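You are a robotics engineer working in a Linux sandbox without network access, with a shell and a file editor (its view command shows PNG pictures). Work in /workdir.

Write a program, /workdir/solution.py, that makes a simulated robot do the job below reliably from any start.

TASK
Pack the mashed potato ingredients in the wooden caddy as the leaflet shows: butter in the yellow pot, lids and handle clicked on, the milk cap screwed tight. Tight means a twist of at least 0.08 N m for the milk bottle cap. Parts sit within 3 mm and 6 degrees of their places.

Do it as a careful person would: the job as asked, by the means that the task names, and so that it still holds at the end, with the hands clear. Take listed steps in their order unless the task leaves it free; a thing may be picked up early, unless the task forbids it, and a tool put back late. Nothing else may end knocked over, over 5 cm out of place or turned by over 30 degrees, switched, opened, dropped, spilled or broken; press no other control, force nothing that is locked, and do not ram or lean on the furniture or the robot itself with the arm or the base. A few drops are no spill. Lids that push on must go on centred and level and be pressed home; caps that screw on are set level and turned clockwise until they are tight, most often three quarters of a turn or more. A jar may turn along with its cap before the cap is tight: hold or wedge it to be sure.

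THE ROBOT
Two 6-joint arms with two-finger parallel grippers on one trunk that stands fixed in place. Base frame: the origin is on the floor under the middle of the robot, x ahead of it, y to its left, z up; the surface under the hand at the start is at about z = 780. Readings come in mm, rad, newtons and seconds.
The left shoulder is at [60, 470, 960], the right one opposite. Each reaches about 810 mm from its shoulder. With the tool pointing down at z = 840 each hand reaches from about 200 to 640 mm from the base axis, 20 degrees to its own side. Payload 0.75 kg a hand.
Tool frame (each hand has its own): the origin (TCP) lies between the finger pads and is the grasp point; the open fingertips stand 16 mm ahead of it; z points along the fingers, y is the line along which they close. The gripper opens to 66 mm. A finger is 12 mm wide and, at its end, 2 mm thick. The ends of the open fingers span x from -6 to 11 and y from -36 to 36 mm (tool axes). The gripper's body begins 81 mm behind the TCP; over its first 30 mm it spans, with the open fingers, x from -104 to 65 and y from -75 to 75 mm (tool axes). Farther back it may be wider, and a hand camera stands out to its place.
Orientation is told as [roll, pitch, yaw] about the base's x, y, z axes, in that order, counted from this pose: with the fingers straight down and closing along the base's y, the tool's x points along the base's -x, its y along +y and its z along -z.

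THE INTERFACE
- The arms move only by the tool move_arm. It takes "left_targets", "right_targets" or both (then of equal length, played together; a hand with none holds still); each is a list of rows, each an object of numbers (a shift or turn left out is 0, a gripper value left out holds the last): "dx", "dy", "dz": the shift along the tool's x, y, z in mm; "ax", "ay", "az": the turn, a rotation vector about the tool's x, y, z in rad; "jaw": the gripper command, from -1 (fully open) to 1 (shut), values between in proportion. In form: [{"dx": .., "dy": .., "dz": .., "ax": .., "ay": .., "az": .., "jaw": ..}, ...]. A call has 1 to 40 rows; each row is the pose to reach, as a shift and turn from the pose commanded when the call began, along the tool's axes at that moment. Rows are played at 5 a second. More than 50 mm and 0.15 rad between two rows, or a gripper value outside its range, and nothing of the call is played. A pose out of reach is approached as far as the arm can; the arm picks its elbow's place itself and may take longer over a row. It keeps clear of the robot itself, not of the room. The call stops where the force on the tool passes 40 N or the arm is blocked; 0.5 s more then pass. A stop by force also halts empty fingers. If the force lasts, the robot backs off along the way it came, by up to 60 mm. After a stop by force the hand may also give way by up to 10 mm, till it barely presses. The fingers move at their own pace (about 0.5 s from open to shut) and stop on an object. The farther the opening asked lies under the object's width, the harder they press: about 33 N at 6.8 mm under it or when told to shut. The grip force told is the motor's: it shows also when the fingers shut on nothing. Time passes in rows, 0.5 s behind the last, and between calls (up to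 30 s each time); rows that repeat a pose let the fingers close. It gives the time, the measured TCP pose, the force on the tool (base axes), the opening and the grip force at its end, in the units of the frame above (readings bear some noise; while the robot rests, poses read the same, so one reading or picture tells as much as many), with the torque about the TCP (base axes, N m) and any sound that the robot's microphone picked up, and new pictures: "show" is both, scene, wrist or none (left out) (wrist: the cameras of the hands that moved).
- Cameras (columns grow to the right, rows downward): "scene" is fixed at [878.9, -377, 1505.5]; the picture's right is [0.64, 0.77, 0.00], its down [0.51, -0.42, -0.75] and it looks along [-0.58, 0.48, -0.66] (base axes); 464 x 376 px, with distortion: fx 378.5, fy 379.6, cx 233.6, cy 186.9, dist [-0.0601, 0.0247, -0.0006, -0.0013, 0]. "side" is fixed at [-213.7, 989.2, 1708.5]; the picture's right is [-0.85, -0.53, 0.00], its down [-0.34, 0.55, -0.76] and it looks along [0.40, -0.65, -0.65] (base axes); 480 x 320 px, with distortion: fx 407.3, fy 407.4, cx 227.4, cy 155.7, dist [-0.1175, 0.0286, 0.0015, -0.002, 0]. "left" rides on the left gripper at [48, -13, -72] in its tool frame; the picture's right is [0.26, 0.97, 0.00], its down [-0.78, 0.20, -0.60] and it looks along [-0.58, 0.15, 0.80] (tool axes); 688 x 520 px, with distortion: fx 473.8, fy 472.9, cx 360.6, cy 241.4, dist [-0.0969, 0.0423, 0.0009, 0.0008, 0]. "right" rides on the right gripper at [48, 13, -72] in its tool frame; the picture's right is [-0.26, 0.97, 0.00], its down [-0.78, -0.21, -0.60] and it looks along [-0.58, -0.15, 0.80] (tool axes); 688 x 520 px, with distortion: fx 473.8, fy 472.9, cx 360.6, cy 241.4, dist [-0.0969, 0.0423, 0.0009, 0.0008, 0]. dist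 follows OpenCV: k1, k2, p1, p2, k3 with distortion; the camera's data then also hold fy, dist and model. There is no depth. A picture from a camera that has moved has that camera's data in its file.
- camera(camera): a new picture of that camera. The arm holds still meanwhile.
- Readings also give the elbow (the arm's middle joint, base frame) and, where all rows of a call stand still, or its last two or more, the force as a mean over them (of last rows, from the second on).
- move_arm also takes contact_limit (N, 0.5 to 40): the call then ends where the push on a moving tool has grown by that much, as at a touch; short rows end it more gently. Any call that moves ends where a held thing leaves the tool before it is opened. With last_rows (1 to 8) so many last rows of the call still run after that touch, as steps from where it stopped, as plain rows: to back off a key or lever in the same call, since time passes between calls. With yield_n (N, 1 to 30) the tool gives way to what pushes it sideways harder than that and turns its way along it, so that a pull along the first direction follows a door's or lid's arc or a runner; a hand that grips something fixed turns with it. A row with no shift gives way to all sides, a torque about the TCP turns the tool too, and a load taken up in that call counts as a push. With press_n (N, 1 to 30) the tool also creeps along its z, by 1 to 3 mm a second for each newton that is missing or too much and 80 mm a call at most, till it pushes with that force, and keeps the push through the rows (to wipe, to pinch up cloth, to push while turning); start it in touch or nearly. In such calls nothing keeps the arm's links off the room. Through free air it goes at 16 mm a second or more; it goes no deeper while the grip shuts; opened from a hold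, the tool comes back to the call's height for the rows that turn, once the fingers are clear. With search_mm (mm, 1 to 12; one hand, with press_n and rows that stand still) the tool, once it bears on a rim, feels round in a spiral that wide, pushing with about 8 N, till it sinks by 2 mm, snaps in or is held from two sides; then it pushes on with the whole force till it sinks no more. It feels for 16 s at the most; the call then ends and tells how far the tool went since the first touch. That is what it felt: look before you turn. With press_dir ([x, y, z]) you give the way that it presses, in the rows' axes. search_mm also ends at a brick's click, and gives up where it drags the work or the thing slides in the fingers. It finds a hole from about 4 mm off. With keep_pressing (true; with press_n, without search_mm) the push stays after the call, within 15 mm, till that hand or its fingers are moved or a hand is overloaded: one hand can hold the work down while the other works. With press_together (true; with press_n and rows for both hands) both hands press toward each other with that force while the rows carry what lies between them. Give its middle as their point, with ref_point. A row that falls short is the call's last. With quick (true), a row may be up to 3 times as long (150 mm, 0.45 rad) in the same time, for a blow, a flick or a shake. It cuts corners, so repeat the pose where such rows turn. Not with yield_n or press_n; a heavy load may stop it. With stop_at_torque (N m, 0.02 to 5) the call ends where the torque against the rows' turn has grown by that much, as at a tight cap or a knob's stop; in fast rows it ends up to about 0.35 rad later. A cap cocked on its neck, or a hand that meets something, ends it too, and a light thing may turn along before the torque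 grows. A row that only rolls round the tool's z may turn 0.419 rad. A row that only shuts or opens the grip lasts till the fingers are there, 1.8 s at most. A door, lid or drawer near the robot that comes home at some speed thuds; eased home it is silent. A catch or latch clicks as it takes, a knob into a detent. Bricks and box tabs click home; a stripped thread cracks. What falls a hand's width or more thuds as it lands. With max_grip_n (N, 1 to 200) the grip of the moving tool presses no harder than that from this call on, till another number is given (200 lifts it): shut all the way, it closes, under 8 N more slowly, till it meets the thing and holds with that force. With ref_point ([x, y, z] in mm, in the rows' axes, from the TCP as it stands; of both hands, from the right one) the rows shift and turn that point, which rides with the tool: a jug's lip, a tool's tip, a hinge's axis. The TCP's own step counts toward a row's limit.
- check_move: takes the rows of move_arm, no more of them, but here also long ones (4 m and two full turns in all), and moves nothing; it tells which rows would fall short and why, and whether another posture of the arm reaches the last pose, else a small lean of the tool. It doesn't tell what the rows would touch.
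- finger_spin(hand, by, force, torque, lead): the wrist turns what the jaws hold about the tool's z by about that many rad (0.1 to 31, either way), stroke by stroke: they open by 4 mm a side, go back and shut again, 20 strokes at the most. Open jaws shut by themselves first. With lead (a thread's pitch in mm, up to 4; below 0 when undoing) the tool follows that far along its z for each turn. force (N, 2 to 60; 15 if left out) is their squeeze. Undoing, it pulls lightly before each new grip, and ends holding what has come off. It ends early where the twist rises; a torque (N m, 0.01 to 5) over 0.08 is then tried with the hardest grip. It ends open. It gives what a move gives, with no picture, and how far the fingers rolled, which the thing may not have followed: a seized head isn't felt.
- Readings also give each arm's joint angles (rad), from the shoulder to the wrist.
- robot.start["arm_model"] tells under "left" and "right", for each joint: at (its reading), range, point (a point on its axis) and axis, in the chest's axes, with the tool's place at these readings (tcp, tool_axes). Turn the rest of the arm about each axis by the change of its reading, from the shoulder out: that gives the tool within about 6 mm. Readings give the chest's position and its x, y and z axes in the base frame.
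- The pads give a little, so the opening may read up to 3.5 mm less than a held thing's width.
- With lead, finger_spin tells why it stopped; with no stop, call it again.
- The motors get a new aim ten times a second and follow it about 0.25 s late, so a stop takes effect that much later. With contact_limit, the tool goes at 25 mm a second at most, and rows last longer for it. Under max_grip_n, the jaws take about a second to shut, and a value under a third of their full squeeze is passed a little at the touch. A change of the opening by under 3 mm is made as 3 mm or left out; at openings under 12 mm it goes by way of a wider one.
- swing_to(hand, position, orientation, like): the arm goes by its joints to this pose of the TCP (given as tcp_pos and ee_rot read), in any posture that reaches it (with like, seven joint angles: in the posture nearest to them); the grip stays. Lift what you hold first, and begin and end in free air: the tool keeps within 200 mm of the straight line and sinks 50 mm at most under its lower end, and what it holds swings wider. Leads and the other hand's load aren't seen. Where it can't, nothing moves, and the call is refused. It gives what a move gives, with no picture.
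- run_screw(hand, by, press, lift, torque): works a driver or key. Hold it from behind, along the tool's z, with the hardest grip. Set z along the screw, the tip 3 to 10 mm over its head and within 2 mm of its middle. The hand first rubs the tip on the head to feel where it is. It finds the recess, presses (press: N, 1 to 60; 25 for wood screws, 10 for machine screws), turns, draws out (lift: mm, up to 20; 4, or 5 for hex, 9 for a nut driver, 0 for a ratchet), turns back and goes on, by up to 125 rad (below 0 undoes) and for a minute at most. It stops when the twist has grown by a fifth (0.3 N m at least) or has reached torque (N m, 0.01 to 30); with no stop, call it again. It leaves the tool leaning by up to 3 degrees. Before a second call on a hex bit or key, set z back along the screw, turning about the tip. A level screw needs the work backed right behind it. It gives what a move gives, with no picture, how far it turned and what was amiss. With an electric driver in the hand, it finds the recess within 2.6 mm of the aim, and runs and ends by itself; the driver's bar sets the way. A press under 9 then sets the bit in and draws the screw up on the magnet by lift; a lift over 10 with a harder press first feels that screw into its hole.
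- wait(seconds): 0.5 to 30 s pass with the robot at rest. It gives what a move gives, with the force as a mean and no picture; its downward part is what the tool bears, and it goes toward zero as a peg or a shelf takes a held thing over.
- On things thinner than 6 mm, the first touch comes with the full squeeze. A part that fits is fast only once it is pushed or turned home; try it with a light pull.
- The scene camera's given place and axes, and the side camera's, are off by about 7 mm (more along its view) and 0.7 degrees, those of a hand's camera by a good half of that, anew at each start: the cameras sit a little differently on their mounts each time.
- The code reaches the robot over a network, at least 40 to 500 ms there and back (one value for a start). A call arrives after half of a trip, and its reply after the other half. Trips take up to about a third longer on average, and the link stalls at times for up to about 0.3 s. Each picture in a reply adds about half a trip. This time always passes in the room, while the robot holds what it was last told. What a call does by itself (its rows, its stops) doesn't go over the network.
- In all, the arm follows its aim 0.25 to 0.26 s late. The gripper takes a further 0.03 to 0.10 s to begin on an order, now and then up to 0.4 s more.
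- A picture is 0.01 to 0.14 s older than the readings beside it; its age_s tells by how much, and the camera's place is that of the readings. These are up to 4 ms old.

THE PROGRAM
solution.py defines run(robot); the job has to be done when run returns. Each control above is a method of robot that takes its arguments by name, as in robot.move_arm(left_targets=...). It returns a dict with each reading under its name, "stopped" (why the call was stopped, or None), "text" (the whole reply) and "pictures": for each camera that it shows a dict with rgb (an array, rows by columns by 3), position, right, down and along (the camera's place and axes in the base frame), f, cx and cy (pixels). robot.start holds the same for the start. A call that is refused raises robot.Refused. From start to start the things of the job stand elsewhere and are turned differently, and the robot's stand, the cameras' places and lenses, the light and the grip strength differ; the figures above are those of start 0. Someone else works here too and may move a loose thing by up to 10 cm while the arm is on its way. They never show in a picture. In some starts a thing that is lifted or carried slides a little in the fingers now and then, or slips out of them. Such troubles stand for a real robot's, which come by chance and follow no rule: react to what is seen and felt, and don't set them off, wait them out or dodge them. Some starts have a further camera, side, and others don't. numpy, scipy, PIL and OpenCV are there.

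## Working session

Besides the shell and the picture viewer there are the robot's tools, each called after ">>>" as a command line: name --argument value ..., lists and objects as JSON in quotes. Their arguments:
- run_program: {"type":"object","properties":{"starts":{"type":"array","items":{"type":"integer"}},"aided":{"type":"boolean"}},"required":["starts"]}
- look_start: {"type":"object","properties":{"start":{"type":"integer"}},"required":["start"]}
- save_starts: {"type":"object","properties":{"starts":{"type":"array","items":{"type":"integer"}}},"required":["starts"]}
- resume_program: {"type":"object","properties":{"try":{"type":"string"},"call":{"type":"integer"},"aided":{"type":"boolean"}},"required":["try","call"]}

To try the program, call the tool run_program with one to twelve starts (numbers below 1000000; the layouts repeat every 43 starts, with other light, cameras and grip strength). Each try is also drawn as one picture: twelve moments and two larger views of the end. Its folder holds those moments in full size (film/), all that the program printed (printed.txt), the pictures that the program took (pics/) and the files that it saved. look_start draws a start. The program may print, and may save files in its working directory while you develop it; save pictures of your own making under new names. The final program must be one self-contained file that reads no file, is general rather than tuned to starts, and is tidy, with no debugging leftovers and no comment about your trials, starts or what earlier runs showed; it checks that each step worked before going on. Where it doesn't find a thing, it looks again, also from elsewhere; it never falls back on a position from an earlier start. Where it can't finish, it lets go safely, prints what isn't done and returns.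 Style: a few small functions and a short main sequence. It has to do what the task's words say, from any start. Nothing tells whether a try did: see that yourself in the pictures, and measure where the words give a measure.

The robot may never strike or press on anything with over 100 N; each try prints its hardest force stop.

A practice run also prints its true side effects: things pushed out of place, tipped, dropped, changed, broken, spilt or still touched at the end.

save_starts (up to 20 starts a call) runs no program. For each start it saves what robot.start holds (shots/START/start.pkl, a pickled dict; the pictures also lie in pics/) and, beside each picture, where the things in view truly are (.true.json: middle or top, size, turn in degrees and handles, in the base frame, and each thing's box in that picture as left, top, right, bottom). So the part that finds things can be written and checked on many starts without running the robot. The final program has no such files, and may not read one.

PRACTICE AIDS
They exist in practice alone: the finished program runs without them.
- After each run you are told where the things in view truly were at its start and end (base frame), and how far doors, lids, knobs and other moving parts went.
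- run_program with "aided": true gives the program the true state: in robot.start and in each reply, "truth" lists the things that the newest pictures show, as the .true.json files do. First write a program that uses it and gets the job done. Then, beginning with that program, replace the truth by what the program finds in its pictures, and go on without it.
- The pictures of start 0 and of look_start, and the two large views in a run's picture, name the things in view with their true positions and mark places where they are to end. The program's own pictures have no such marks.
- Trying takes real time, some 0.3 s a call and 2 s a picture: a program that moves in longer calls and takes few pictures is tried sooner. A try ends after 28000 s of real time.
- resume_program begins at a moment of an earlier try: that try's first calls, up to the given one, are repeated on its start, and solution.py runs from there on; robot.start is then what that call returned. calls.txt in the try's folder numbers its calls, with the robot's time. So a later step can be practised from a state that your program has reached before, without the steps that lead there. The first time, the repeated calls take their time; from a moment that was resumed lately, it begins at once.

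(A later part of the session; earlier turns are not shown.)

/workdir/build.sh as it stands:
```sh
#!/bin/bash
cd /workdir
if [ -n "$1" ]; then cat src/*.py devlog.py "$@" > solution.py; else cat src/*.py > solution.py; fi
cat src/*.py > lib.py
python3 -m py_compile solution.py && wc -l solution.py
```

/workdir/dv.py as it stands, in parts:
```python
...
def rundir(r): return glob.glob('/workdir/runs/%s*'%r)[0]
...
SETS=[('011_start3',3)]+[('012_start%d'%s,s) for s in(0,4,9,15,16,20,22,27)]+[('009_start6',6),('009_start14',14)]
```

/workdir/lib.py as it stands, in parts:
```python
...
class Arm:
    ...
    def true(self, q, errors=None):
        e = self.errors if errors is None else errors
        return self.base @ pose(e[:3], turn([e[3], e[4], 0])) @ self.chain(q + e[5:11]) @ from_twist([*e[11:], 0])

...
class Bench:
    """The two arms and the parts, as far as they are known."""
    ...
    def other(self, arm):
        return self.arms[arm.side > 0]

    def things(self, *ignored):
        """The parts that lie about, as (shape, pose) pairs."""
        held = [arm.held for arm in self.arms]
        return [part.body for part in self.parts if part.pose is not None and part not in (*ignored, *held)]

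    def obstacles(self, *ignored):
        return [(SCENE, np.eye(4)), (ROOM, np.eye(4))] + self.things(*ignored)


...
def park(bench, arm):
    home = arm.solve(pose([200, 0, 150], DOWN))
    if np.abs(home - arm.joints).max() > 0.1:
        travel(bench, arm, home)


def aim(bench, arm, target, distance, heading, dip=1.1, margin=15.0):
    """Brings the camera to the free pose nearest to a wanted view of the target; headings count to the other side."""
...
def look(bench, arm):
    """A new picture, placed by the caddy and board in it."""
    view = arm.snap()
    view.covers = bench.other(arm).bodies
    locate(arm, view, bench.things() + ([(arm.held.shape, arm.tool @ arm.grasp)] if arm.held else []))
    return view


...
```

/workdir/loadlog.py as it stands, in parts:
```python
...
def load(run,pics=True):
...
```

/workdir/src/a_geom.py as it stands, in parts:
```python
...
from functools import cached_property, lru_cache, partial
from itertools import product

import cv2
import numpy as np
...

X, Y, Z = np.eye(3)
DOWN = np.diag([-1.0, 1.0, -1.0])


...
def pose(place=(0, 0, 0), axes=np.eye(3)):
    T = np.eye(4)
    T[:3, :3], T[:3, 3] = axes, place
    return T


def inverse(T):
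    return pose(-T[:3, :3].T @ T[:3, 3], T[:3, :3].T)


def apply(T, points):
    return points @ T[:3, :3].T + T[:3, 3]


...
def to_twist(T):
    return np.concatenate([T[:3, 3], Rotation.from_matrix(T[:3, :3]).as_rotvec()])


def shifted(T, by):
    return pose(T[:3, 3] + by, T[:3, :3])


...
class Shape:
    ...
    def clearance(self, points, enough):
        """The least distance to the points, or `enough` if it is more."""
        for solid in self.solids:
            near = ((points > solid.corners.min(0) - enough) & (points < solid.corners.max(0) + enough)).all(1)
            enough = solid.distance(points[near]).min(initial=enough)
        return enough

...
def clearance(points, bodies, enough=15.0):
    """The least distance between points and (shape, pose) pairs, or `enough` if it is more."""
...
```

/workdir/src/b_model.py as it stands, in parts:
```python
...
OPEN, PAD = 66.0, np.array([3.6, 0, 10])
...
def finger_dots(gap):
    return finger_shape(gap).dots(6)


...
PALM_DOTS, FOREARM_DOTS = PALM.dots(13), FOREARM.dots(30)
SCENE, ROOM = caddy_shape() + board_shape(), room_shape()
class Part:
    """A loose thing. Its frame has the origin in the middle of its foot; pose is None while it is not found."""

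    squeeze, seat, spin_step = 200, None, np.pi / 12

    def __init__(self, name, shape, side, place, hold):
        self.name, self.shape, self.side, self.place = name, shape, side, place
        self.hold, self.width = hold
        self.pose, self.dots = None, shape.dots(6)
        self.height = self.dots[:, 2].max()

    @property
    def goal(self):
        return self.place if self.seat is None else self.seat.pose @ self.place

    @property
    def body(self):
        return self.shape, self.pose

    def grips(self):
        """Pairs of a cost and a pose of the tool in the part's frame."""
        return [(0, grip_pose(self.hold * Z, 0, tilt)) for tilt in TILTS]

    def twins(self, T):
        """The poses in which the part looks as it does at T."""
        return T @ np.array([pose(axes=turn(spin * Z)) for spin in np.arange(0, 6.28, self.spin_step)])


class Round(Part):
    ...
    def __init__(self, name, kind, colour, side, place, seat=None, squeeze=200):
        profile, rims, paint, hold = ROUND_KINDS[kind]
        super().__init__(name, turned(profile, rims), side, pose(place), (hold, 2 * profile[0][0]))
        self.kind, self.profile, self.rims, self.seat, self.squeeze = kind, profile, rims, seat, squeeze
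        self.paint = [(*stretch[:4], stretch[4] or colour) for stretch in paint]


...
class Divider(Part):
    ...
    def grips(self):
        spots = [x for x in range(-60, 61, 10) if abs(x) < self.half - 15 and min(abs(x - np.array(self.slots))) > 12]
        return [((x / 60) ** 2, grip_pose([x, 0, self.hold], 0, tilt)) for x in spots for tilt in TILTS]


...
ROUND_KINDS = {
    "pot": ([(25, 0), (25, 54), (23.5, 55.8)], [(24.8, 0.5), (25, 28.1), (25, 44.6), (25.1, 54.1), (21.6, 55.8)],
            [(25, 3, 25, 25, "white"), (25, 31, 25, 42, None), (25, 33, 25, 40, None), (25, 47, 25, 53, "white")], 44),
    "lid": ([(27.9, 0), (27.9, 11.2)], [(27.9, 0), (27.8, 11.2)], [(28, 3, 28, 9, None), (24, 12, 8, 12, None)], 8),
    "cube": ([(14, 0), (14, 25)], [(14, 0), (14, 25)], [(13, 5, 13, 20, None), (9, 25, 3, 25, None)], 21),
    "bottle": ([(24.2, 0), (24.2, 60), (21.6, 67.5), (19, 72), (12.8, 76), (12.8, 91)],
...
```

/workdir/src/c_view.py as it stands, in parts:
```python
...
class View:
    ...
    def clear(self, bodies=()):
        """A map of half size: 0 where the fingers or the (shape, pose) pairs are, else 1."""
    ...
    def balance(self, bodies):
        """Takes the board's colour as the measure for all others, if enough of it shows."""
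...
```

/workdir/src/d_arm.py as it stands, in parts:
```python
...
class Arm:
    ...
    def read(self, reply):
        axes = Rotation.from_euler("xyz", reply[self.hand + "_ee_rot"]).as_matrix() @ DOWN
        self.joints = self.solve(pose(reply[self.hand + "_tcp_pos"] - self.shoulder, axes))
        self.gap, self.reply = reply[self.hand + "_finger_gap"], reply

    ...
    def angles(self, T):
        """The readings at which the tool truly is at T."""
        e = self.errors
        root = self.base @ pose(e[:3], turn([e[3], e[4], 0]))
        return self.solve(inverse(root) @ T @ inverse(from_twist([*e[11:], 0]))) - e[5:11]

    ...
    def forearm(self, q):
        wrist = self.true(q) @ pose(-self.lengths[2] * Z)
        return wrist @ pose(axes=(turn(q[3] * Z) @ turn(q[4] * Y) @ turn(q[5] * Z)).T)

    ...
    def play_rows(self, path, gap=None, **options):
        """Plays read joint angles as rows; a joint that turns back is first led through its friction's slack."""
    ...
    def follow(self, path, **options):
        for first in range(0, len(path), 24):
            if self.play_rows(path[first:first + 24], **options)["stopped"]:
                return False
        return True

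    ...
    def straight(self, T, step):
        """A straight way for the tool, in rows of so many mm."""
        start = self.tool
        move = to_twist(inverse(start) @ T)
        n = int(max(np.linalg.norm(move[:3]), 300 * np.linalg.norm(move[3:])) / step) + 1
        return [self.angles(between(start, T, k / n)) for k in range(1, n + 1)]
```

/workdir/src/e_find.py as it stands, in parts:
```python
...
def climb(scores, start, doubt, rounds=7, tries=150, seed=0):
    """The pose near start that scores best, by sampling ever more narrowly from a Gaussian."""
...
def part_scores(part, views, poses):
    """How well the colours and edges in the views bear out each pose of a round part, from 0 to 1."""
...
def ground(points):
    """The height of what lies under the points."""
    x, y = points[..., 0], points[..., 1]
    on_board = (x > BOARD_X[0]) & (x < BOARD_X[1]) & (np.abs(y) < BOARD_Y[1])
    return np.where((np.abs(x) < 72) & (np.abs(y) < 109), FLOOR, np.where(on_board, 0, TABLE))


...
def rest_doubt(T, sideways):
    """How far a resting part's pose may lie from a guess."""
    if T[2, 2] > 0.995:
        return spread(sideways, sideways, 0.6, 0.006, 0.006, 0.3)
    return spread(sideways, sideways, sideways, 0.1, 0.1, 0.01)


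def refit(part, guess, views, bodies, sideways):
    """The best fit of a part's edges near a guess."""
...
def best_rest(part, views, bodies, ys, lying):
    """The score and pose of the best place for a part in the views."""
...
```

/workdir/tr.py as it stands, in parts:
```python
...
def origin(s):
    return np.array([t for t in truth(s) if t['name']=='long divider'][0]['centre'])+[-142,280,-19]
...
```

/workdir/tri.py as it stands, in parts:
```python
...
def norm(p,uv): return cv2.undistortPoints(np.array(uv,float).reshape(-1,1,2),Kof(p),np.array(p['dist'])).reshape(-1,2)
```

```bash
cd /workdir && cat src/e_find.py src/f_move.py devlog.py t_survey.py fi.py dv.py tr.py loadlog.py mont.py
```

```text
# ---------------------------------------------------------------- finding the caddy

def climb(scores, start, doubt, rounds=7, tries=150, seed=0):
    """The pose near start that scores best, by sampling ever more narrowly from a Gaussian."""
    random, root = np.random.default_rng(seed), np.linalg.cholesky(doubt)
    middle, width = np.zeros(6), np.full(6, 1.3)
    for _ in range(rounds):
        draws = middle + width * random.normal(size=(tries, 6))
        costs = 0.002 * (draws ** 2).sum(1) - scores(start @ np.array([from_twist(root @ z) for z in draws]))
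        elite = draws[np.argsort(costs)[:tries // 8]]
        middle, width = elite.mean(0), 0.7 * elite.std(0) + 0.3 * width
    return start @ from_twist(root @ middle)


def caddy_scores(view, poses):
    """How well each pose of the caddy puts red-brown inside its outline and pale wood around it."""
    clear = view.clear()
    red = (np.clip(view.tints[..., 0], 0.2, 0.6) - 0.4) * 5 * clear
    pale = np.clip(-6 * view.tints[..., 1], 0, 1) * np.maximum(-red, 0) - np.maximum(red, 0)
    inner = np.vstack(frame((-76, 76), (-113, 113), WALL_TOP, 10) + frame((-45, 45), (-80, 80), WALL_TOP, 16))[:, :3]
    outer = np.vstack(frame((-86, 86), (-123, 123), 0, 10) + frame((-84, 84), (-121, 121), WALL_TOP, 10))[:, :3]
    body, scores = block((-81, 81), (-118, 118), (-1, WALL_TOP + 1)), []
    for T in inverse(view.pose) @ poses:
        around = outer[~body.hides(inverse(T)[:3, 3], outer)]
        scores.append(view.sample(red, apply(T, inner)).mean() + view.sample(pale, apply(T, around)).mean())
    return np.array(scores) / 2


def fit_mount(arm, views):
    """Finds how the camera sits on the hand from the fingers in its pictures."""
    for view in views:
        view.pose = arm.mount
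    shape, doubt = finger_shape(views[0].gap), in_outer_frame(arm.mount, spread(2.5, 2.5, 5, 0.008, 0.008, 0.008))
    starts = [pose(arm.mount[:3, :3] @ c) for c in corners((-3, 0, 3), (-3, 0, 3), (0,))]
    fits = [Fit(shape, T, doubt, views, widths=(14, 8, 4, 2, 1, 1), hidden=False) for T in starts]
    best = max(fits, key=lambda fit: fit.quality)
    arm.mount = inverse(best.pose) @ arm.mount
    for view in views:
        view.mount, view.pose = arm.mount, arm.tool @ arm.mount
    arm.mq = best.quality
    return best.quality > 0.4


def locate(arm, view, bodies, tries=1):
    """Corrects the view's pose by the edges of the caddy and board, and lets the arm learn from it."""
    doubt = arm.camera_doubt()
    fits = [Fit(SCENE, np.eye(4), doubt, [view], bodies, (3, 2, 1))]
    if np.trace(in_outer_frame(inverse(pose(view.pose[:3, 3] + 300 * view.pose[:3, 2])), doubt)[:3, :3]) > 12:
        for seed in range(tries):
            start = climb(partial(caddy_scores, view), np.eye(4), doubt, seed=seed)
            fits.append(Fit(SCENE, np.eye(4), doubt, [view], bodies, (10, 8, 6, 4, 3, 2, 1, 1), start))
    fit = max(fits, key=lambda fit: fit.quality)
    view.quality = fit.quality, fit.count, [round(f.quality, 2) for f in fits]
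    if fit.quality < 0.56 or fit.count < 40:
        return False
    view.pose = inverse(fit.pose) @ view.pose
    arm.learn(view.pose, fit.knowledge)
    return True


def search_caddy(view):
    """The caddy's rough pose in the frame of the view's pose."""
    poses = np.array([pose([x, y, 0], turn(yaw * Z))
                      for x, y, yaw in product(range(-208, 209, 16), range(-256, 257, 16), (-0.2, 0, 0.2))])
    best = poses[caddy_scores(view, poses).argmax()]
    return climb(partial(caddy_scores, view), best, spread(8, 8, 3, 1e-4, 1e-4, 0.1), 4, 80)


def camera_pose(arm, target, distance, heading, dip):
    """The tool's pose at which the camera looks at target from that far, along a heading and so far below level."""
    along = turn(heading * Z) @ turn(dip * Y) @ X
    right = turn(heading * Z) @ Y
    camera = pose(target - distance * along, np.array([right, np.cross(along, right), along]).T)
    return camera @ pose(axes=turn(-0.13 * X)) @ inverse(arm.mount)


# ---------------------------------------------------------------- finding the parts

def marks(part):
    """Samples of a round part that faces the camera with its x: rows of point, normal and tangent, by colour."""
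    found = {"edge": []}
    for r0, z0, r1, z1, colour in part.paint:
        angles = np.arange(0, 6, np.pi / 3) if z0 == z1 else np.linspace(-0.9, 0.9, 4)
        for (r, z), angle in product(((r0, z0), (r1, z1)), angles):
            out = turn(angle * Z) @ X
            found.setdefault(colour, []).append([r * out + z * Z, unit((z1 - z0) * out + (r0 - r1) * Z), 0 * Z])
    for (r, z), angle in product(part.rims, np.arange(0, 6, np.pi / 6)):
        out, end = turn(angle * Z) @ X, float(z > part.height - 1) - float(z < 3)
        found["edge"].append([r * out + z * Z, out + end * Z, np.cross(Z, out)])
    radius, top = part.profile[1]
    for z, side in product(np.arange(6, top, 10), (1, -1)):
        found["edge"].append([[0, side * radius, z], X, Z])
    return {colour: np.array(rows, float) for colour, rows in found.items()}


def part_scores(part, views, poses):
    """How well the colours and edges in the views bear out each pose of a round part, from 0 to 1."""
    samples = marks(part)
    sums = {colour: np.zeros((2, len(poses))) for colour in samples}
    for view in views:
        own = (inverse(view.pose) @ poses).astype(np.float32)
        chosen = view.frames(own[:, :3, 3] + own[:, :3, 2] * part.height / 2)
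        feet, axes = own[chosen, :3, 3], own[chosen, :3, 2]
        across = unit(np.cross(feet, axes))
        R = np.stack([np.cross(across, axes), across, axes], axis=1)
        for colour, rows in samples.items():
            points, normals, tangents = (rows[:, k].astype(np.float32) @ R for k in range(3))
            points += feet[:, None]
            facing = (unit(points) * normals).sum(-1) < (0.25 * (colour == "edge") - 0.1)
            values, seen = view.evidence(colour, points, tangents)
            sums[colour][:, chosen] += (values * seen * facing).sum(1), (seen * facing).sum(1)
    means = [total / (count + 0.3 * len(samples[colour])) for colour, (total, count) in sums.items()]
    return np.sqrt(means[0] * np.prod(means[1:], axis=0) ** (1 / len(means[1:])))


def ground(points):
    """The height of what lies under the points."""
    x, y = points[..., 0], points[..., 1]
    on_board = (x > BOARD_X[0]) & (x < BOARD_X[1]) & (np.abs(y) < BOARD_Y[1])
    return np.where((np.abs(x) < 72) & (np.abs(y) < 109), FLOOR, np.where(on_board, 0, TABLE))


def rests(part, ys, lying):
    """Poses in which a round part can rest between two values of y: upright or astride the board's edge, or lying."""
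    radius, found = part.profile[0][0], []

    def add(axes, feet):
        poses = np.tile(pose(axes=axes), (len(feet), 1, 1))
        poses[:, :3, 3] = feet
        found.append(poses[(feet[:, 1] > min(ys)) & (feet[:, 1] < max(ys))])

    step = 7 if lying else 4
    spots = np.dstack(np.meshgrid(np.arange(-170, 200, step), np.arange(min(ys), max(ys), step), 0)).reshape(-1, 3)
    spots = spots + np.outer(ground(spots), Z)
    if lying:
        for heading in np.arange(0, 6.2, np.pi / 9):
            axes = turn(heading * Z) @ turn(np.pi / 2 * Y)
            add(axes, spots + radius * Z - axes[:, 2] * part.height / 2)
        return np.vstack(found)
    add(np.eye(3), spots)
    for edge, over in product(frame(BOARD_X, BOARD_Y, 0, 4), np.arange(-0.1 * radius, radius, 3)):
        along = edge[0, 3:]
        axes = turn(np.arcsin(min(-TABLE / (radius + over), 0.7)) * along)
        add(axes, edge[:, :3] + over * axes @ np.cross(along, Z))
    return np.vstack(found)


def rest_doubt(T, sideways):
    """How far a resting part's pose may lie from a guess."""
    if T[2, 2] > 0.995:
        return spread(sideways, sideways, 0.6, 0.006, 0.006, 0.3)
    return spread(sideways, sideways, sideways, 0.1, 0.1, 0.01)


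def refit(part, guess, views, bodies, sideways):
    """The best fit of a part's edges near a guess."""
    widths = (6, 4, 2, 1) if sideways > 2 else (3, 2, 1)
    spins = np.arange(0, 1.5, 0.26) if isinstance(part, Cube) else [0]
    fits = [Fit(part.shape, guess @ pose(axes=turn(spin * Z)), rest_doubt(guess, sideways), views, bodies, widths)
            for spin in spins]
    return max(fits, key=lambda fit: fit.quality)


def best_rest(part, views, bodies, ys, lying):
    """The score and pose of the best place for a part in the views."""
    poses = rests(part, ys, lying)
    scores = np.concatenate([part_scores(part, views, poses[k:k + 8000]) for k in range(0, len(poses), 8000)])
    middles, found = poses[:, :3, 3] + poses[:, :3, 2] * part.height / 2, []
    for _ in range(4):
        k = scores.argmax()
        T = climb(partial(part_scores, part, views), poses[k], rest_doubt(poses[k], 2), 3, 64)
        fit = refit(part, T, views, bodies, 2)
        found.append((np.sqrt(part_scores(part, views, fit.pose[None])[0] * fit.quality), fit.pose))
        scores[(np.linalg.norm(middles - middles[k], axis=1) < 15) & (poses[:, :3, 2] @ poses[k, :3, 2] > 0.97)] = 0
    return sorted(found, key=lambda pair: -pair[0])


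# ---------------------------------------------------------------- moving about

class Trouble(Exception):
    """A step did not work out."""


class Bench:
    """The two arms and the parts, as far as they are known."""

    def __init__(self, robot):
        self.robot, self.parts = robot, kit()
        self.arms = [Arm(robot, "left"), Arm(robot, "right")]

    def other(self, arm):
        return self.arms[arm.side > 0]

    def things(self, *ignored):
        """The parts that lie about, as (shape, pose) pairs."""
        held = [arm.held for arm in self.arms]
        return [part.body for part in self.parts if part.pose is not None and part not in (*ignored, *held)]

    def obstacles(self, *ignored):
        return [(SCENE, np.eye(4)), (ROOM, np.eye(4))] + self.things(*ignored)


def raised(arm, q, height):
    """A posture above q with the tool at that height, drawn in towards the shoulder as far as reach demands."""
    T = arm.true(q)
    inward = unit((arm.base[:3, 3] - T[:3, 3]) * [1, 1, 0])
    for pull in (0, 15, 35, 60, 100, 150):
        above = arm.angles(shifted(T, max(height - T[2, 3], 0) * Z + pull * inward))
        if arm.room(above) >= min(arm.room(q) - 0.01, 0.05):
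            return above
    return q


def route(bench, arm, goal):
    """Postures that lead to the goal at the least height that keeps clear of everything, or None."""
    bodies = bench.obstacles() + bench.other(arm).bodies
    margin = min(clearance(arm.dots(q), bodies) for q in (arm.joints, goal)) - 1.5
    for height in (-100, 80, 110, 140, 170, 210, 260, 330):
        stops = [arm.joints, raised(arm, arm.joints, height), raised(arm, goal, height), goal]
        way = [q for a, b in zip(stops, stops[1:]) for q in arm.arc(a, b)]
        if all(clearance(arm.dots(q), bodies) > margin for q in way[len(way) // 2:] + way[:len(way) // 2]):
            return stops[1:]
    return None


def travel(bench, arm, goal):
    stops = route(bench, arm, goal)
    if stops is None:
        raise Trouble(f"the {arm.hand} hand finds no free way")
    for stop in stops:
        if np.abs(stop - arm.joints).max() > 0.03 or stop is goal:
            if not arm.follow(arm.arc(arm.joints, stop)):
                raise Trouble(f"the {arm.hand} hand was stopped: {arm.reply['stopped']}")


def park(bench, arm):
    home = arm.solve(pose([200, 0, 150], DOWN))
    if np.abs(home - arm.joints).max() > 0.1:
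        travel(bench, arm, home)


def aim(bench, arm, target, distance, heading, dip=1.1, margin=15.0):
    """Brings the camera to the free pose nearest to a wanted view of the target; headings count to the other side."""
    bodies = bench.obstacles() + bench.other(arm).bodies
    changes = product(np.arange(-1.6, 1.7, 0.2), np.arange(-0.5, 0.31, 0.1), (0.9, 1, 1.15, 1.3, 1.5))
    for swing, nod, scale in sorted(changes, key=lambda c: abs(c[0]) + 1.5 * abs(c[1]) + 3 * abs(c[2] - 1)):
        q = arm.angles(camera_pose(arm, np.array(target), distance * scale, swing - arm.side * heading, dip + nod))
        if arm.room(q) > 0.02 and clearance(arm.dots(q), bodies, margin) >= margin:
            return travel(bench, arm, q)
    raise Trouble(f"the {arm.hand} hand cannot look at {np.round(target)}")


def look(bench, arm):
    """A new picture, placed by the caddy and board in it."""
    view = arm.snap()
    view.covers = bench.other(arm).bodies
    locate(arm, view, bench.things() + ([(arm.held.shape, arm.tool @ arm.grasp)] if arm.held else []))
    return view


def find_caddy(bench, arm):
    """Finds the camera's mount and the caddy, from one view after another until one fits."""
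    views = [View(bench.robot.start["pictures"][arm.hand], arm.mount, arm.gap)]
    for distance, heading in ((470, 0.9), (400, 0.6), (430, 1.1), (380, 0.2), (450, 0.7), (350, 0.9)):
        aim(bench, arm, (0, 0, 0), distance, heading)
        views.append(arm.snap())
        arm.base = inverse(search_caddy(views[-1])) @ arm.base
        if len(views) > 2 and fit_mount(arm, views) and locate(arm, views[-1], [], 3):
            return
    raise Trouble(f"the {arm.hand} camera does not find the caddy")
import pickle, numpy as np
class Logged:
    def __init__(s,robot):
        s._r=robot; s.Refused=robot.Refused; s.start=robot.start; s._f=open('log.pkl','wb'); s._put('start',{},robot.start); s.n=0
    def _put(s,name,kw,o):
        d={k:v for k,v in o.items() if k!='pictures'}
        d['pictures']={c:{**{k:v for k,v in p.items() if k!='rgb'},'sig':p['rgb'][::40,::40].copy()} for c,p in o.get('pictures',{}).items()}
        pickle.dump((name,kw,d),s._f); s._f.flush()
    def note(s,**kw):
        pickle.dump(('note',kw,{}),s._f); s._f.flush()
    def __getattr__(s,name):
        f=getattr(s._r,name)
        def call(**kw):
            o=f(**kw); s.n+=1; s._put(name,kw,o); return o
        return call


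def dev_start(robot):
    import time
    np.set_printoptions(suppress=True, precision=2, linewidth=200)
    robot = Logged(robot); snap = Arm.snap; robot.views = []
    def keep(arm):
        v = snap(arm); robot.views.append((v, dict(hand=arm.hand, q=arm.joints, call=robot.n, tag=getattr(robot, 'tag', None) if 'tag' in robot.__dict__ else None, tool=arm.tool, held=arm.held and arm.held.name, grasp=arm.grasp))); return v
    Arm.snap = keep
    return robot


def dev_end(robot, bench):
    out = [dict(d, pose=v.pose, mount=v.mount, gap=v.gap, quality=getattr(v, 'quality', None)) for v, d in robot.views]
    pickle.dump((out, [(a.base, a.errors, a.mount, a.sightings) for a in bench.arms]), open('views.pkl', 'wb'))


SURVEY = [((0, 0), 340, 0.0), ((0, 20), 330, 1.5), ((0, 190), 370, 0.7), ((10, 320), 390, 1.5), ((-10, 440), 370, 1.3), ((-40, 420), 380, 0.0), ((-30, 230), 380, 0.0), ((60, 380), 370, 0.6)]


def run(robot):
    import time
    robot = dev_start(robot); bench = Bench(robot)
    for arm in bench.arms: arm.follow(arm.arc(arm.joints, arm.solve(pose([200, 0, 150], DOWN))))
    for arm in bench.arms:
        robot.tag = 'first'; find_caddy(bench, arm); robot.tag = 'survey'; log = []
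        for (x, y), d, h in SURVEY:
            aim(bench, arm, (x, arm.side * y, 0), d, h, 1.15); log.append(look(bench, arm).quality[0])
        print(arm.hand, round(arm.mq, 2), len(robot.views), np.array(log))
        park(bench, arm)
    dev_end(robot, bench)
from dv import *
import time,sys
order=['green lid','blue lid','purple lid','yellow lid','green pot','blue pot','purple pot','yellow pot','butter','milk bottle','milk cap','pepper','salt','salt top','pepper top']
for r,s in [x for x in SETS if str(x[1]) in sys.argv[1:] or len(sys.argv)<2]:
    K={p.name:p for p in kit()}; tp=true_parts(s); V=[v for v in views(r) if v.info['tag']=='survey']; out=[]; t=time.time()
    for v in V: v.balance([(SCENE,np.eye(4))])
    for n in order:
        p=K[n]; vs=[v for v in V if (v.info['hand']=='left')==(p.side>0)]; B=[q.body for q in K.values() if q.pose is not None]
        for v in vs: v.mask=v.clear(B)
        F=best_rest(p,vs,B+[(SCENE,np.eye(4))],(p.side*120,p.side*540),False); L=[(0,None)]
        if p.height>40 and F[0][0]<.72: L=best_rest(p,vs,B+[(SCENE,np.eye(4))],(p.side*120,p.side*540),True)
        A=sorted(F+L[:4],key=lambda x:-x[0]); p.pose=A[0][1]; c=apply(p.pose,Z*p.height/2); tilt=np.degrees(np.arccos(p.pose[2,2].clip(-1,1)))
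        sec=max([a[0] for a in A if a[1] is not None and (np.linalg.norm(apply(a[1],Z*p.height/2)-c)>12)]+[0])
        if n in tp:
            e=np.linalg.norm(c-tp[n][0]); out.append('%s %.2f/%.2f%s'%(n[0]+n.split()[-1][:3],A[0][0],sec,'' if e<2 and abs(tilt-tp[n][1])<3 else ' !!%.1f t%d/%d'%(e,tilt,tp[n][1])))
        else: out.append('top %.2f/%.2f (%d,%d,%d t%d)'%(A[0][0],sec,*c,tilt))
    print(s,'%.0fs'%(time.time()-t),'; '.join(out),flush=True)
    pickle.dump({n:p.pose for n,p in K.items()},open('v/found%d.pkl'%s,'wb'))
import pickle, glob, numpy as np, cv2
from lib import *
import loadlog
from mont import mont
np.set_printoptions(suppress=True,precision=2,linewidth=170)
def rundir(r): return glob.glob('/workdir/runs/%s*'%r)[0]
def draw(v,items,sc=2,im=None,hide=True,bodies=(),r=11):
    if im is None: im=cv2.resize((255*(v.rgb[:,:,::-1]/255.)**0.75).astype(np.uint8),None,fx=sc,fy=sc,interpolation=cv2.INTER_CUBIC)
    for it in items:
        shape,T=it[:2]; col=it[2] if len(it)>2 else (0,255,0)
        E=shape.edges(apply(inverse(T),v.pose[:3,3])); P=apply(T,E[:,:3])
        P=P[v.sees(P,[(shape,T)]+list(bodies))] if hide else P[v.frames(apply(inverse(v.pose),P))]
        for u in (v.pixels(apply(inverse(v.pose),P))+.5)*sc-.5:
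            cv2.circle(im,tuple((u*16).round().astype(int)),r,col,-1,cv2.LINE_AA,4)
    return im
def crop(v,im,p,half,sc=2):
    u=((v.pixels(apply(inverse(v.pose),np.array([p],float)))[0]+.5)*sc).astype(int)
    im=cv2.copyMakeBorder(im,*[half+2000]*4,cv2.BORDER_CONSTANT)
    u=np.clip(u,-1990,3000)+2000
    return im[u[1]:u[1]+2*half,u[0]:u[0]+2*half]
def ray(v,uv):
    K=np.array([[v.focal[0],0,v.centre[0]],[0,v.focal[1],v.centre[1]],[0,0,1]])
    x=cv2.undistortPoints(np.array(uv,float).reshape(1,1,2),K,v.lens)[0,0]
    return v.pose[:3,3],v.pose[:3,:3]@unit(np.array([*x,1]))
def onplane(v,uv,axis,val):
    o,d=ray(v,uv); return o+d*(val-o[axis])/d[axis]
def tri(obs):
    A=0;b=0
    for v,uv in obs:
        o,d=ray(v,uv); M=np.eye(3)-np.outer(d,d); A=A+M; b=b+M@o
    return np.linalg.solve(A,b)
def views(r):
    d=rundir(r); out,_=pickle.load(open(d+'/views.pkl','rb')); L=loadlog.load(d); V=[]
    for o in out:
        p=L[o['call']][2]['pictures'][o['hand']]; p['rgb']=loadlog.rgb(p); v=View(p,o['mount'],o['gap']); v.pose=o['pose']; v.info=o; v.file=p['file']; V.append(v)
    return V
def ortho(v,T,xr,yr,sc=4,step=10,gam=0.6):
    """rectify the picture on the plane z=0 of frame T, with a labelled grid"""
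    xs=np.arange(xr[0],xr[1],1/sc); ys=np.arange(yr[1],yr[0],-1/sc)
    G=np.stack([*np.meshgrid(xs,ys),np.zeros((len(ys),len(xs)))],-1)
    uv=v.pixels(apply(inverse(v.pose)@T,G)).astype(np.float32)
    im=(255*(cv2.remap(v.rgb[:,:,::-1].copy(),uv,None,cv2.INTER_CUBIC)/255.)**gam).astype(np.uint8); o=im.copy()
    for x in range(int(np.ceil(xr[0]/step))*step,xr[1],step):
        u=int((x-xr[0])*sc); cv2.line(o,(u,0),(u,len(ys)),(255,255,0),1)
    for y in range(int(np.ceil(yr[0]/step))*step,yr[1],step):
        u=int((yr[1]-y)*sc); cv2.line(o,(0,u),(len(xs),u),(255,255,0),1)
    im=cv2.addWeighted(im,.75,o,.25,0)
    for x in range(int(np.ceil(xr[0]/step))*step,xr[1],step): cv2.putText(im,str(x),(int((x-xr[0])*sc)-10,len(ys)-4),0,.38,(0,255,255),1)
    for y in range(int(np.ceil(yr[0]/step))*step,yr[1],step): cv2.putText(im,str(y),(1,int((yr[1]-y)*sc)+4),0,.38,(0,255,255),1)
    return im
def stack(v,p,half,sc):
    """crop around a world point, upright, returns image and mapping"""
    u=v.pixels(apply(inverse(v.pose),np.array([p],float)))[0]
    return u
def zoom(v,p,half,sc,items=(),gam=0.8):
    im=cv2.resize((255*(v.rgb[:,:,::-1]/255.)**gam).astype(np.uint8),None,fx=sc,fy=sc,interpolation=cv2.INTER_CUBIC)
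    if items: im=draw(v,items,sc,im,r=14)
    return crop(v,im,p,half,sc)[::-1,::-1].copy()
def pfit(make,p,insts,widths=(4,3,2,1.5,1,1),verbose=True,dof=(0,1)):
    """make(p)->Shape; insts: list of [T,views,bodies]; fits p and the poses' dof"""
    keys=list(p); p=dict(p); p0=dict(p)
    for w in widths:
        n=len(keys); N=n+len(dof)*len(insts); H=np.eye(N)*0.05; g=np.zeros(N); sh=make(p); alt=[make({**p,k:p[k]+.01}) for k in keys]; ms=[]
        for i,(T,vs,bodies) in enumerate(insts):
            for v in vs:
                eye=apply(inverse(T),v.pose[:3,3]); E=sh.edges(eye); seen=v.sees(apply(T,E[:,:3]),[(sh,T)]+bodies)
                if seen.sum()<5: continue
                own=inverse(v.pose)@T; uv,nr=v.outline(own,E[seen]); off,st=v.steps(uv,nr,int(2+1.8*w))
                mer=np.minimum(st/.1,1)**2*np.exp(-.5*(off/w)**2); k=np.arange(len(uv)),mer.argmax(1); r=off[k]; m=mer[k]; ms.append(m)
                J=np.zeros((len(uv),N))
                for j,s2 in enumerate(alt):
                    E2=s2.edges(eye)
                    if len(E2)==len(E): J[:,j]=((v.pixels(apply(own,E2[seen,:3]))-uv)*nr).sum(1)*100
                for j,d in enumerate(dof):
                    e=1e-2 if d<3 else 1e-4
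                    J[:,n+i*len(dof)+j]=((v.pixels(apply(own@from_twist(np.eye(6)[d]*e),E[seen,:3]))-uv)*nr).sum(1)/e
                Wt=J.T*m/(w*w+2*r*r); H+=Wt@J; g+=Wt@r
        x=np.linalg.solve(H+np.eye(N)*.3,g)
        for j,k in enumerate(keys): p[k]+=x[j]
        for i,it in enumerate(insts):
            t=np.zeros(6); t[list(dof)]=x[n+i*len(dof):n+(i+1)*len(dof)]; it[0]=it[0]@from_twist(t)
    sd=np.sqrt(np.diag(np.linalg.inv(H)))
    if verbose: print(' '.join('%s=%.1f(%.1f)'%(k,p[k],sd[j]) for j,k in enumerate(keys)),'q=%.2f'%np.concatenate(ms).mean())
    return p
import tr
NAMES={'butter pot':'yellow pot','celery leaves pot':'green pot','cream cheese pot':'blue pot','garlic pot':'purple pot','butter cube':'butter','yellow pot lid':'yellow lid','green pot lid':'green lid','blue pot lid':'blue lid','purple pot lid':'purple lid','small milk bottle':'milk bottle','milk bottle cap':'milk cap','salt shaker':'salt','pepper shaker':'pepper'}
def true_parts(s):
    o=tr.origin(s%43); return {NAMES[t['name']]:(np.array(t['centre'])-o,t['tilt'],t['yaw'],t['foot_top_z'][0]-792) for t in tr.truth(s%43) if t['name'] in NAMES}
SETS=[('011_start3',3)]+[('012_start%d'%s,s) for s in(0,4,9,15,16,20,22,27)]+[('009_start6',6),('009_start14',14)]
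import json,glob,numpy as np,collections
def truth(s):
    d={}
    for f in sorted(glob.glob('/workdir/shots/%d/pics/*.true.json'%s)):
        for t in json.load(open(f))['things']:
            d[(t['name'],tuple(t['centre']))]=t
    return list(d.values())
NOM={'cream cheese pot':(-67,205),'celery leaves pot':(-67,290),'garlic pot':(-67,375),'green pot lid':(23,205),'butter cube':(23,290),'butter pot':(23,375),'yellow pot lid':(113,205),'purple pot lid':(113,290),'blue pot lid':(113,375),'small milk bottle':(-57,-195),'milk bottle cap':(-72,-265),'salt shaker':(-12,-320),'pepper shaker':(-12,-382)}
def origin(s):
    return np.array([t for t in truth(s) if t['name']=='long divider'][0]['centre'])+[-142,280,-19]
if __name__=='__main__':
  for s in range(30):
    T=truth(s); o=origin(s); out=[]
    for t in T:
        c=np.array(t['centre'])-o
        if t['name'] in NOM and (np.hypot(*(c[:2]-NOM[t['name']]))>30 or t['tilt']>3): out.append('%s(%d,%d,%d%s)'%(t['name'].replace('small ','').replace(' pot lid','L').replace('milk bottle cap','cap').split()[0][:7],*c,' t%d'%t['tilt'] if t['tilt'] else ''))
    print(s,o[:2].astype(int),' '.join(out))
import pickle, glob, cv2, numpy as np, os
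def load(run,pics=True):
    if not os.path.isdir(run): run=glob.glob('/workdir/runs/%s_*'%run)[0]
    fn=glob.glob(run+'/**/log.pkl',recursive=True)[0]
    L=[]; f=open(fn,'rb')
    while True:
        try: L.append(pickle.load(f))
        except EOFError: break
    if pics:
        files={c:sorted(glob.glob(run+'/pics/*_%s.png'%c),key=lambda s:int(os.path.basename(s).split('_')[0])) for c in ['left','right','scene','side']}
        for c in files:
            ps=[o['pictures'][c] for n,k,o in L if c in o.get('pictures',{})]
            fs=files[c]
            if len(fs)==len(ps):
                for p,x in zip(ps,fs): p['file']=x
            else:
                i=0
                for p in ps:
                    for j in range(i,len(fs)):
                        if np.array_equal(cv2.imread(fs[j])[::40,::40,::-1],p['sig']): p['file']=fs[j]; i=j+1; break
    return L
def rgb(p): return cv2.imread(p['file'])[:,:,::-1].copy()
import sys, cv2, numpy as np
def mont(files,out,cols=3,scale=1.0,labels=None):
    ims=[cv2.imread(f) if isinstance(f,str) else f for f in files]
    h=max(i.shape[0] for i in ims); w=max(i.shape[1] for i in ims)
    rows=(len(ims)+cols-1)//cols
    M=np.zeros((rows*h,cols*w,3),np.uint8)
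    for k,i in enumerate(ims):
        r,c=divmod(k,cols); i=i.copy()
        if labels: cv2.putText(i,str(labels[k]),(5,18),0,0.6,(0,255,255),2)
        M[r*h:r*h+i.shape[0],c*w:c*w+i.shape[1]]=i
    if scale!=1: M=cv2.resize(M,None,fx=scale,fy=scale,interpolation=cv2.INTER_CUBIC if scale>1 else cv2.INTER_AREA)
    cv2.imwrite(out,M)
if __name__=='__main__':
    mont(sys.argv[4:],sys.argv[1],int(sys.argv[2]),float(sys.argv[3]),[f[-22:] for f in sys.argv[4:]])
```

View /workdir/start0/pics/000_scene.png

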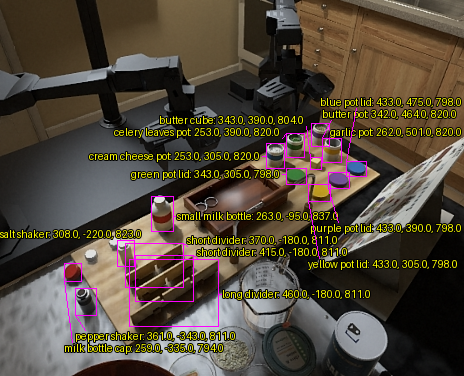

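```bash
cd /workdir && cat t_trim.py && sed -n 1,12p runs/012_start0*/calls.txt && ls runs/012_start0* && python3 - <<'E'
import json,glob
f=glob.glob('/workdir/shots/6/pics/*scene*.true.json')[0]
d=json.load(open(f)); print({k:v for k,v in d.items() if k!='things'}); 
for t in d['things'][:3]: print(t)
E
python3 tr.py
```

```text
def run(robot):
    import pickle
    np.set_printoptions(suppress=True, precision=2)
    robot = Logged(robot)
    arms = [Arm(robot, h) for h in ('left', 'right')]
    for arm in arms: arm.follow(arm.arc(arm.solve(pose([240, -arm.side * 100, 130], DOWN))))
    arm = arms[1]; rng = np.random.default_rng(1); rec = []
    aim = arm.joints + arm.play * SLACK
    def send(Q, tag, goal, **kw):
        nonlocal aim
        back = inverse(arm.chain(aim))
        rows = [dict(zip(("dx", "dy", "dz", "ax", "ay", "az"), map(float, to_twist(back @ arm.chain(q))))) for q in Q]
        q0, a0 = arm.joints, aim
        arm.read(robot.move_arm(right_targets=rows, **kw)); aim = Q[-1]
        rec.append((tag, goal, a0, aim, q0, arm.joints, arm.reply['time']))
    for trial in range(22):
        r, a = rng.uniform(380, 570), rng.uniform(0.3, 1.1)
        T = pose([r * np.cos(a), r * np.sin(a), -10], turn(rng.uniform(-.3, 1.5) * Z) @ DOWN)
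        q = arm.solve(shifted(T, 40 * Z)); P = arm.arc(q)
        d = np.sign(q - arm.joints) * SLACK; lag = aim - arm.joints
        for i in range(0, len(P), 30): send([p + lag + (d - lag) * min(1, (i + k + 1) / 3) for k, p in enumerate(P[i:i + 30])], 'arc', q)
        lag = d
        for h in (25, 14, 6, 0, 0, 0, 0, 0, 0, 0, 0, 0):
            q = arm.solve(shifted(T, h * Z)); e = q - arm.joints
            want = np.where(np.abs(e) > 0.0005, np.sign(e) * np.maximum(SLACK, np.sign(e) * lag), lag)
            q0, a0 = arm.joints, aim
            goal = aim + e * (np.abs(e) > 0.0005) + want - lag
            send([aim + e * 0.5 + want - lag, goal] if h else [goal], h, q)
            lag = np.clip(lag + (aim - a0) - (arm.joints - q0), -1.6 * SLACK, 1.6 * SLACK)
        if trial % 4 == 0:
            q0 = arm.joints; arm.read(robot.wait(seconds=5)); rec.append(('wait', q, aim, aim, q0, arm.joints, arm.reply['time']))
    pickle.dump(rec, open('rec.pkl', 'wb'))
1 3.7 s move_arm
2 8.5 s move_arm
3 12.5 s move_arm
4 13.5 s move_arm
5 14.2 s move_arm
6 19.7 s move_arm
7 20.7 s move_arm
8 21.4 s move_arm
9 28.1 s move_arm
10 29.1 s move_arm
11 29.9 s move_arm
12 36.5 s move_arm
calls.txt
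film
film.png
log.pkl
pics
printed.txt
solution.py
views.pkl
{'time_s': 0.0}
{'name': 'long divider', 'centre': [560.0, -330.0, 811.0], 'size': [216.0, 5.0, 38.0], 'yaw': -90.0, 'tilt': 0, 'foot_top_z': [792.0, 830.0], 'box': [156, 99, 165, 151]}
{'name': 'short divider', 'centre': [515.0, -330.0, 811.0], 'size': [142.0, 5.0, 38.0], 'yaw': -90.0, 'tilt': 0, 'foot_top_z': [792.0, 830.0], 'box': [170, 104, 178, 141]}
{'name': 'short divider', 'centre': [470.0, -330.0, 811.0], 'size': [142.0, 5.0, 38.0], 'yaw': -90.0, 'tilt': 0, 'foot_top_z': [792.0, 830.0], 'box': [182, 102, 191, 138]}
0 [318 100] pepper(43,-443,19) cap(-59,-435,2 t23)
1 [368 -50] butter(39,413,28) salt(-59,-477,2 t90) pepper(47,-456,19)
2 [368 100] pepper(-90,-437,19)
3 [518 -50] salt(55,-472,2 t90) pepper(0,-477,19)
4 [418 -50] butter(26,440,22 t21) blueL(26,348,6) cap(-73,-479,-5)
5 [418 -50] garlic(-78,440,22 t21) salt(31,-449,19) pepper(46,-172,31)
6 [418 -50] 
7 [318   0] garlic(-103,406,28) butter(14,419,28) pepper(-4,-459,19) cap(-61,-446,-5)
8 [468  50] garlic(-94,358,28) salt(91,-165,31) pepper(24,-469,19) cap(-51,-472,-5)
9 [518  50] salt(62,-449,19) pepper(-89,-464,19) blueL(88,425,5 t24)
10 [368   0] salt(-19,-466,19) pepper(47,-466,2 t90)
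11 [368   0] salt(48,-167,31) pepper(62,-469,2 t90)
12 [368  50] pepper(-46,-460,19) blueL(115,416,6)
13 [ 518 -100] garlic(-49,400,28) pepper(12,-462,19) cap(-53,-449,-5)
14 [318 -50] pepper(30,-462,19) cap(-47,-451,-5)
15 [318 -50] garlic(-44,412,28) salt(-42,-472,2 t90) pepper(0,-465,19) blueL(105,428,4 t21)
16 [468 -50] garlic(-78,438,23 t23) salt(8,-172,31) pepper(-109,-440,19) blueL(114,425,5 t23)
17 [468   0] garlic(-85,402,28) salt(12,-174,31)
18 [468  50] garlic(-81,416,28) butter(11,413,28) salt(-111,-59,31) pepper(-100,-471,2 t90)
19 [418 -50] pepper(74,-442,19)
20 [368  50] garlic(-52,468,13 t90) butter(170,159,12) salt(-106,-451,19) pepper(-43,-446,19) blueL(118,415,6) cap(44,-169,7)
21 [318 100] garlic(-73,475,13 t90) butter(17,414,28) pepper(10,-456,19) blueL(108,406,6)
22 [468  50] butter(49,409,28) milk(-34,-465,33) salt(109,-167,31)
23 [368 100] garlic(-97,368,28) cream(18,419,28) butter(47,350,28) pepper(-34,-455,19)
24 [468 -50] pepper(-18,-440,19) blueL(82,382,6)
25 [468  50] pepper(-110,-472,2 t90)
26 [468  50] garlic(-86,401,28) blueL(128,429,4 t20)
27 [468 100] butter(20,409,28) salt(36,-168,31) pepper(101,-476,2 t90)
28 [368 -50] salt(36,-445,19) cap(-70,-458,-5)
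29 [368 -50] garlic(-88,405,28) butter(17,410,28) salt(79,-476,2 t90) pepper(3,-444,19) blueL(122,405,6)
```

```bash
cd /workdir
python3 - <<'E'
import re
s=open('src/e_find.py').read()
s=s.replace('''    for _ in range(4):
        k = scores.argmax()
        T = climb(partial(part_scores, part, views), poses[k], rest_doubt(poses[k], 2), 3, 64)
        fit = refit(part, T, views, bodies, 2)
        found.append((np.sqrt(part_scores(part, views, fit.pose[None])[0] * fit.quality), fit.pose))
        scores[(np.linalg.norm(middles - middles[k], axis=1) < 15) & (poses[:, :3, 2] @ poses[k, :3, 2] > 0.97)] = 0
    return sorted(found, key=lambda pair: -pair[0])
''','''    for _ in range(20):
        k = scores.argmax()
        if clearance(apply(poses[k], part.dots), bodies) > -4:
            T = climb(partial(part_scores, part, views), poses[k], rest_doubt(poses[k], 2), 3, 64)
            fit = refit(part, T, views, bodies, 2)
            found.append((np.sqrt(part_scores(part, views, fit.pose[None])[0] * fit.quality), fit.pose))
        scores[(np.linalg.norm(middles - middles[k], axis=1) < 15) & (poses[:, :3, 2] @ poses[k, :3, 2] > 0.97)] = 0
        if len(found) == 4:
            break
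    return max(found, key=first, default=(0, None))
''')
open('src/e_find.py','w').write(s)
s=open('src/a_geom.py').read()
s=s.replace("from itertools import product\n","from itertools import product\nfrom operator import itemgetter\n")
s=s.replace("X, Y, Z = np.eye(3)\n","X, Y, Z = np.eye(3)\nfirst = itemgetter(0)\n")
open('src/a_geom.py','w').write(s)
s=open('src/d_arm.py').read()
s=s.replace('''        for first in range(0, len(path), 24):
            if self.play_rows(path[first:first + 24], **options)["stopped"]:''','''        for k in range(0, len(path), 24):
            if self.play_rows(path[k:k + 24], **options)["stopped"]:''')
s+='''
    def reach(self, T, step=6, **options):
        return self.follow(self.straight(T, step), **options)

    def trim(self, T, tolerance, lever=30, tries=5):
        """Corrects the tool's pose till it is that near to T sideways, a lever's length from the tool too."""
        for _ in range(tries):
            miss = to_twist(inverse(pose(T[:3, 3])) @ self.tool @ inverse(pose(axes=T[:3, :3])))
            if np.hypot(*miss[:2]) + lever * abs(miss[5]) < tolerance and abs(miss[2]) < 2:
                return True
            self.play_rows([self.angles(shifted(T, np.clip(miss[2], -1.5, 1.5) * Z))])
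        return False

    def set_jaws(self, gap, **options):
        return self.play_rows([self.joints] * 2, gap, **options)
'''
open('src/d_arm.py','w').write(s)
E
cat > src/g_survey.py <<'E'


# ---------------------------------------------------------------- surveying the table

SURVEY = [((0, 0), 340, 0.0), ((0, 20), 330, 1.5), ((0, 190), 370, 0.7), ((10, 320), 390, 1.5), ((-10, 440), 370, 1.3),
          ((-40, 420), 380, 0.0), ((-30, 230), 380, 0.0), ((60, 380), 370, 0.6)]
EASIEST_FIRST = ["lid", "pot", "cube", "bottle", "cap", "shaker", "top"]


def survey(bench, arm):
    """Pictures of the caddy and of the arm's own side of the table."""
    park(bench, bench.other(arm))
    views = []
    for (x, y), distance, heading in SURVEY:
        aim(bench, arm, (x, arm.side * y, 0), distance, heading, 1.15)
        views.append(look(bench, arm))
        views[-1].balance([(SCENE, np.eye(4))])
    return views


def seek(bench, part, views, ys):
    """The score and pose of the likeliest place for a part between two values of y."""
    bodies = bench.things(part)
    for view in views:
        view.mask = view.clear(bodies)
    bodies.append((SCENE, np.eye(4)))
    best = best_rest(part, views, bodies, ys, False)
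    if best[0] < 0.6 and part.height > 40:
        best = max(best, best_rest(part, views, bodies, ys, True), key=first)
    return best


def find_parts(bench, arm):
    """Surveys one side of the table for the parts whose places aren't known."""
    views = survey(bench, arm)
    lost = [part for part in bench.parts if part.pose is None and part.side == arm.side]
    for part in sorted(lost, key=lambda part: (EASIEST_FIRST.index(part.kind), part.name)):
        score, T = seek(bench, part, views, (-20 * arm.side, 540 * arm.side))
        part.score = score
        if score > 0.4:
            part.pose = T
E
cat > src/h_grip.py <<'E'


# ---------------------------------------------------------------- choosing a grip

def reaches(arm, part, T, grip):
    """Pairs of a cost and one of the part's twin poses at which the arm can hold it by this grip, cheapest first."""
    found = []
    for twin in part.twins(T):
        tool = twin @ grip
        q = arm.angles(tool)
        room = arm.room(q) > 0 and min(arm.room(q), arm.room(arm.angles(shifted(tool, (part.depth + 10) * Z))))
        if room > 0:
            found.append((2 * (1 + tool[2, 2]) + 0.1 * q[3] ** 2 + 0.04 * q[5] ** 2 + 6 * max(0.3 - room, 0) ** 2, twin))
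    return sorted(found, key=first)


def crowding(arm, part, T, grip, gap, bodies):
    """A cost for how near the hand comes to other things when it takes or leaves the part at T."""
    tool, fingers = T @ grip, finger_dots(round(min(gap, OPEN)))
    tools = [tool, tool @ pose(-20 * Z), tool @ pose(-45 * Z), shifted(tool, 20 * Z)]
    blades = np.vstack([apply(T, fingers) for T in tools])
    hand = np.vstack([apply(T, PALM_DOTS) for T in tools] + [apply(arm.forearm(arm.angles(tool)), FOREARM_DOTS)])
    if (blades[:, 2] - ground(blades)).min() < -0.5:
        return np.inf
    free = min(clearance(blades[blades[:, 2] > ground(blades) + 7], bodies, 7),
               clearance(hand, bodies + [(part.shape, T)], 20) / 2 - 2)
    return 1.5 / free - 1.5 / 7 if free > 0.5 else np.inf


def cheapest(options, surcharge):
    """Of sorted (cost, option) pairs, the one that costs least with its surcharge."""
    best = np.inf, None
    for cost, option in options:
        if cost >= best[0]:
            break
        best = min(best, (cost + surcharge(option), option), key=first)
    return best


def stance(bench, arm, part, start, goal):
    """The cost of the best way for an arm to carry a part, and that way: grip, twin of start and twin of goal."""
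    bodies, options, best = bench.obstacles(part), [], (np.inf, None)
    for cost, grip in part.grips():
        picks = reaches(arm, part, start, grip)
        drops = picks and reaches(arm, part, goal, grip)
        if drops:
            options.append((cost + picks[0][0] + drops[0][0], cost, grip, picks, drops))
    for bound, cost, grip, picks, drops in sorted(options, key=first):
        if bound >= best[0]:
            break
        pick = cheapest(picks, lambda T: crowding(arm, part, T, grip, part.width + 14, bodies))
        drop = cheapest(drops * (pick[0] < np.inf), lambda T: crowding(arm, part, T, grip, part.width + 7, bodies))
        best = min(best, (cost + pick[0] + drop[0], (grip, pick[1], drop[1])), key=first)
    return best
E
python3 - <<'E'
s=open('/workdir/src/b_model.py').read()
s=s.replace("squeeze, seat, spin_step = 200, None, np.pi / 12","squeeze, seat, spin_step, depth = 200, None, np.pi / 12, 38")
s=s.replace("profile, rims, paint, hold = ROUND_KINDS[kind]","profile, rims, paint, hold = ROUND_KINDS[kind]\n        self.depth = {'lid': 10, 'cap': 12, 'top': 8, 'cube': 52, 'shaker': 12}.get(kind, 38)")
open('/workdir/src/b_model.py','w').write(s)
E
./build.sh && cat > pl.py <<'E'
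from dv import *
import sys,time,tr
def bench_for(r,s,found=True):
    d=rundir(r); L=loadlog.load(d); _,A=pickle.load(open(d+'/views.pkl','rb'))
    class R: start=L[0][2]
    b=Bench(R)
    for a,(base,e,m,sg) in zip(b.arms,A): a.base,a.errors,a.mount,a.sightings=base,e,m,sg
    F=pickle.load(open('v/found%d.pkl'%s,'rb'))
    for p in b.parts:
        if isinstance(p,Round): p.pose=F[p.name]
    return b
if __name__=='__main__':
  for r,s in [x for x in SETS if str(x[1]) in sys.argv[1:] or len(sys.argv)<2]:
    b=bench_for(r,s); out=[]; t=time.time()
    for p in b.parts:
        a=b.arms[p.side<0]; c,w=stance(b,a,p,p.pose,p.goal)
        if w is None: out.append('%s NONE'%p.name); p.pose=p.goal; continue
        g,A,B=w; out.append('%s %.1f t%d'%(p.name[0]+p.name.split()[-1][:3],c,np.degrees(np.arccos(-(B@g)[2,2])))); p.pose=B
    print(s,tr.origin(s)[:2],'%.0fs'%(time.time()-t),'; '.join(out),flush=True)
E
python3 pl.py
```

```text
1094 solution.pyTraceback (most recent call last):
  File "/workdir/pl.py", line 16, in <module>
    a=b.arms[p.side<0]; c,w=stance(b,a,p,p.pose,p.goal)
                            ~~~~~~^^^^^^^^^^^^^^^^^^^^^
  File "/workdir/lib.py", line 1092, in stance
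    drop = cheapest(drops * (pick[0] < np.inf), lambda T: crowding(arm, part, T, grip, part.width + 7, bodies))
                    ~~~~~~^~~~~~~~~~~~~~~~~~~~
TypeError: can't multiply sequence by non-int of type 'numpy.bool'
```

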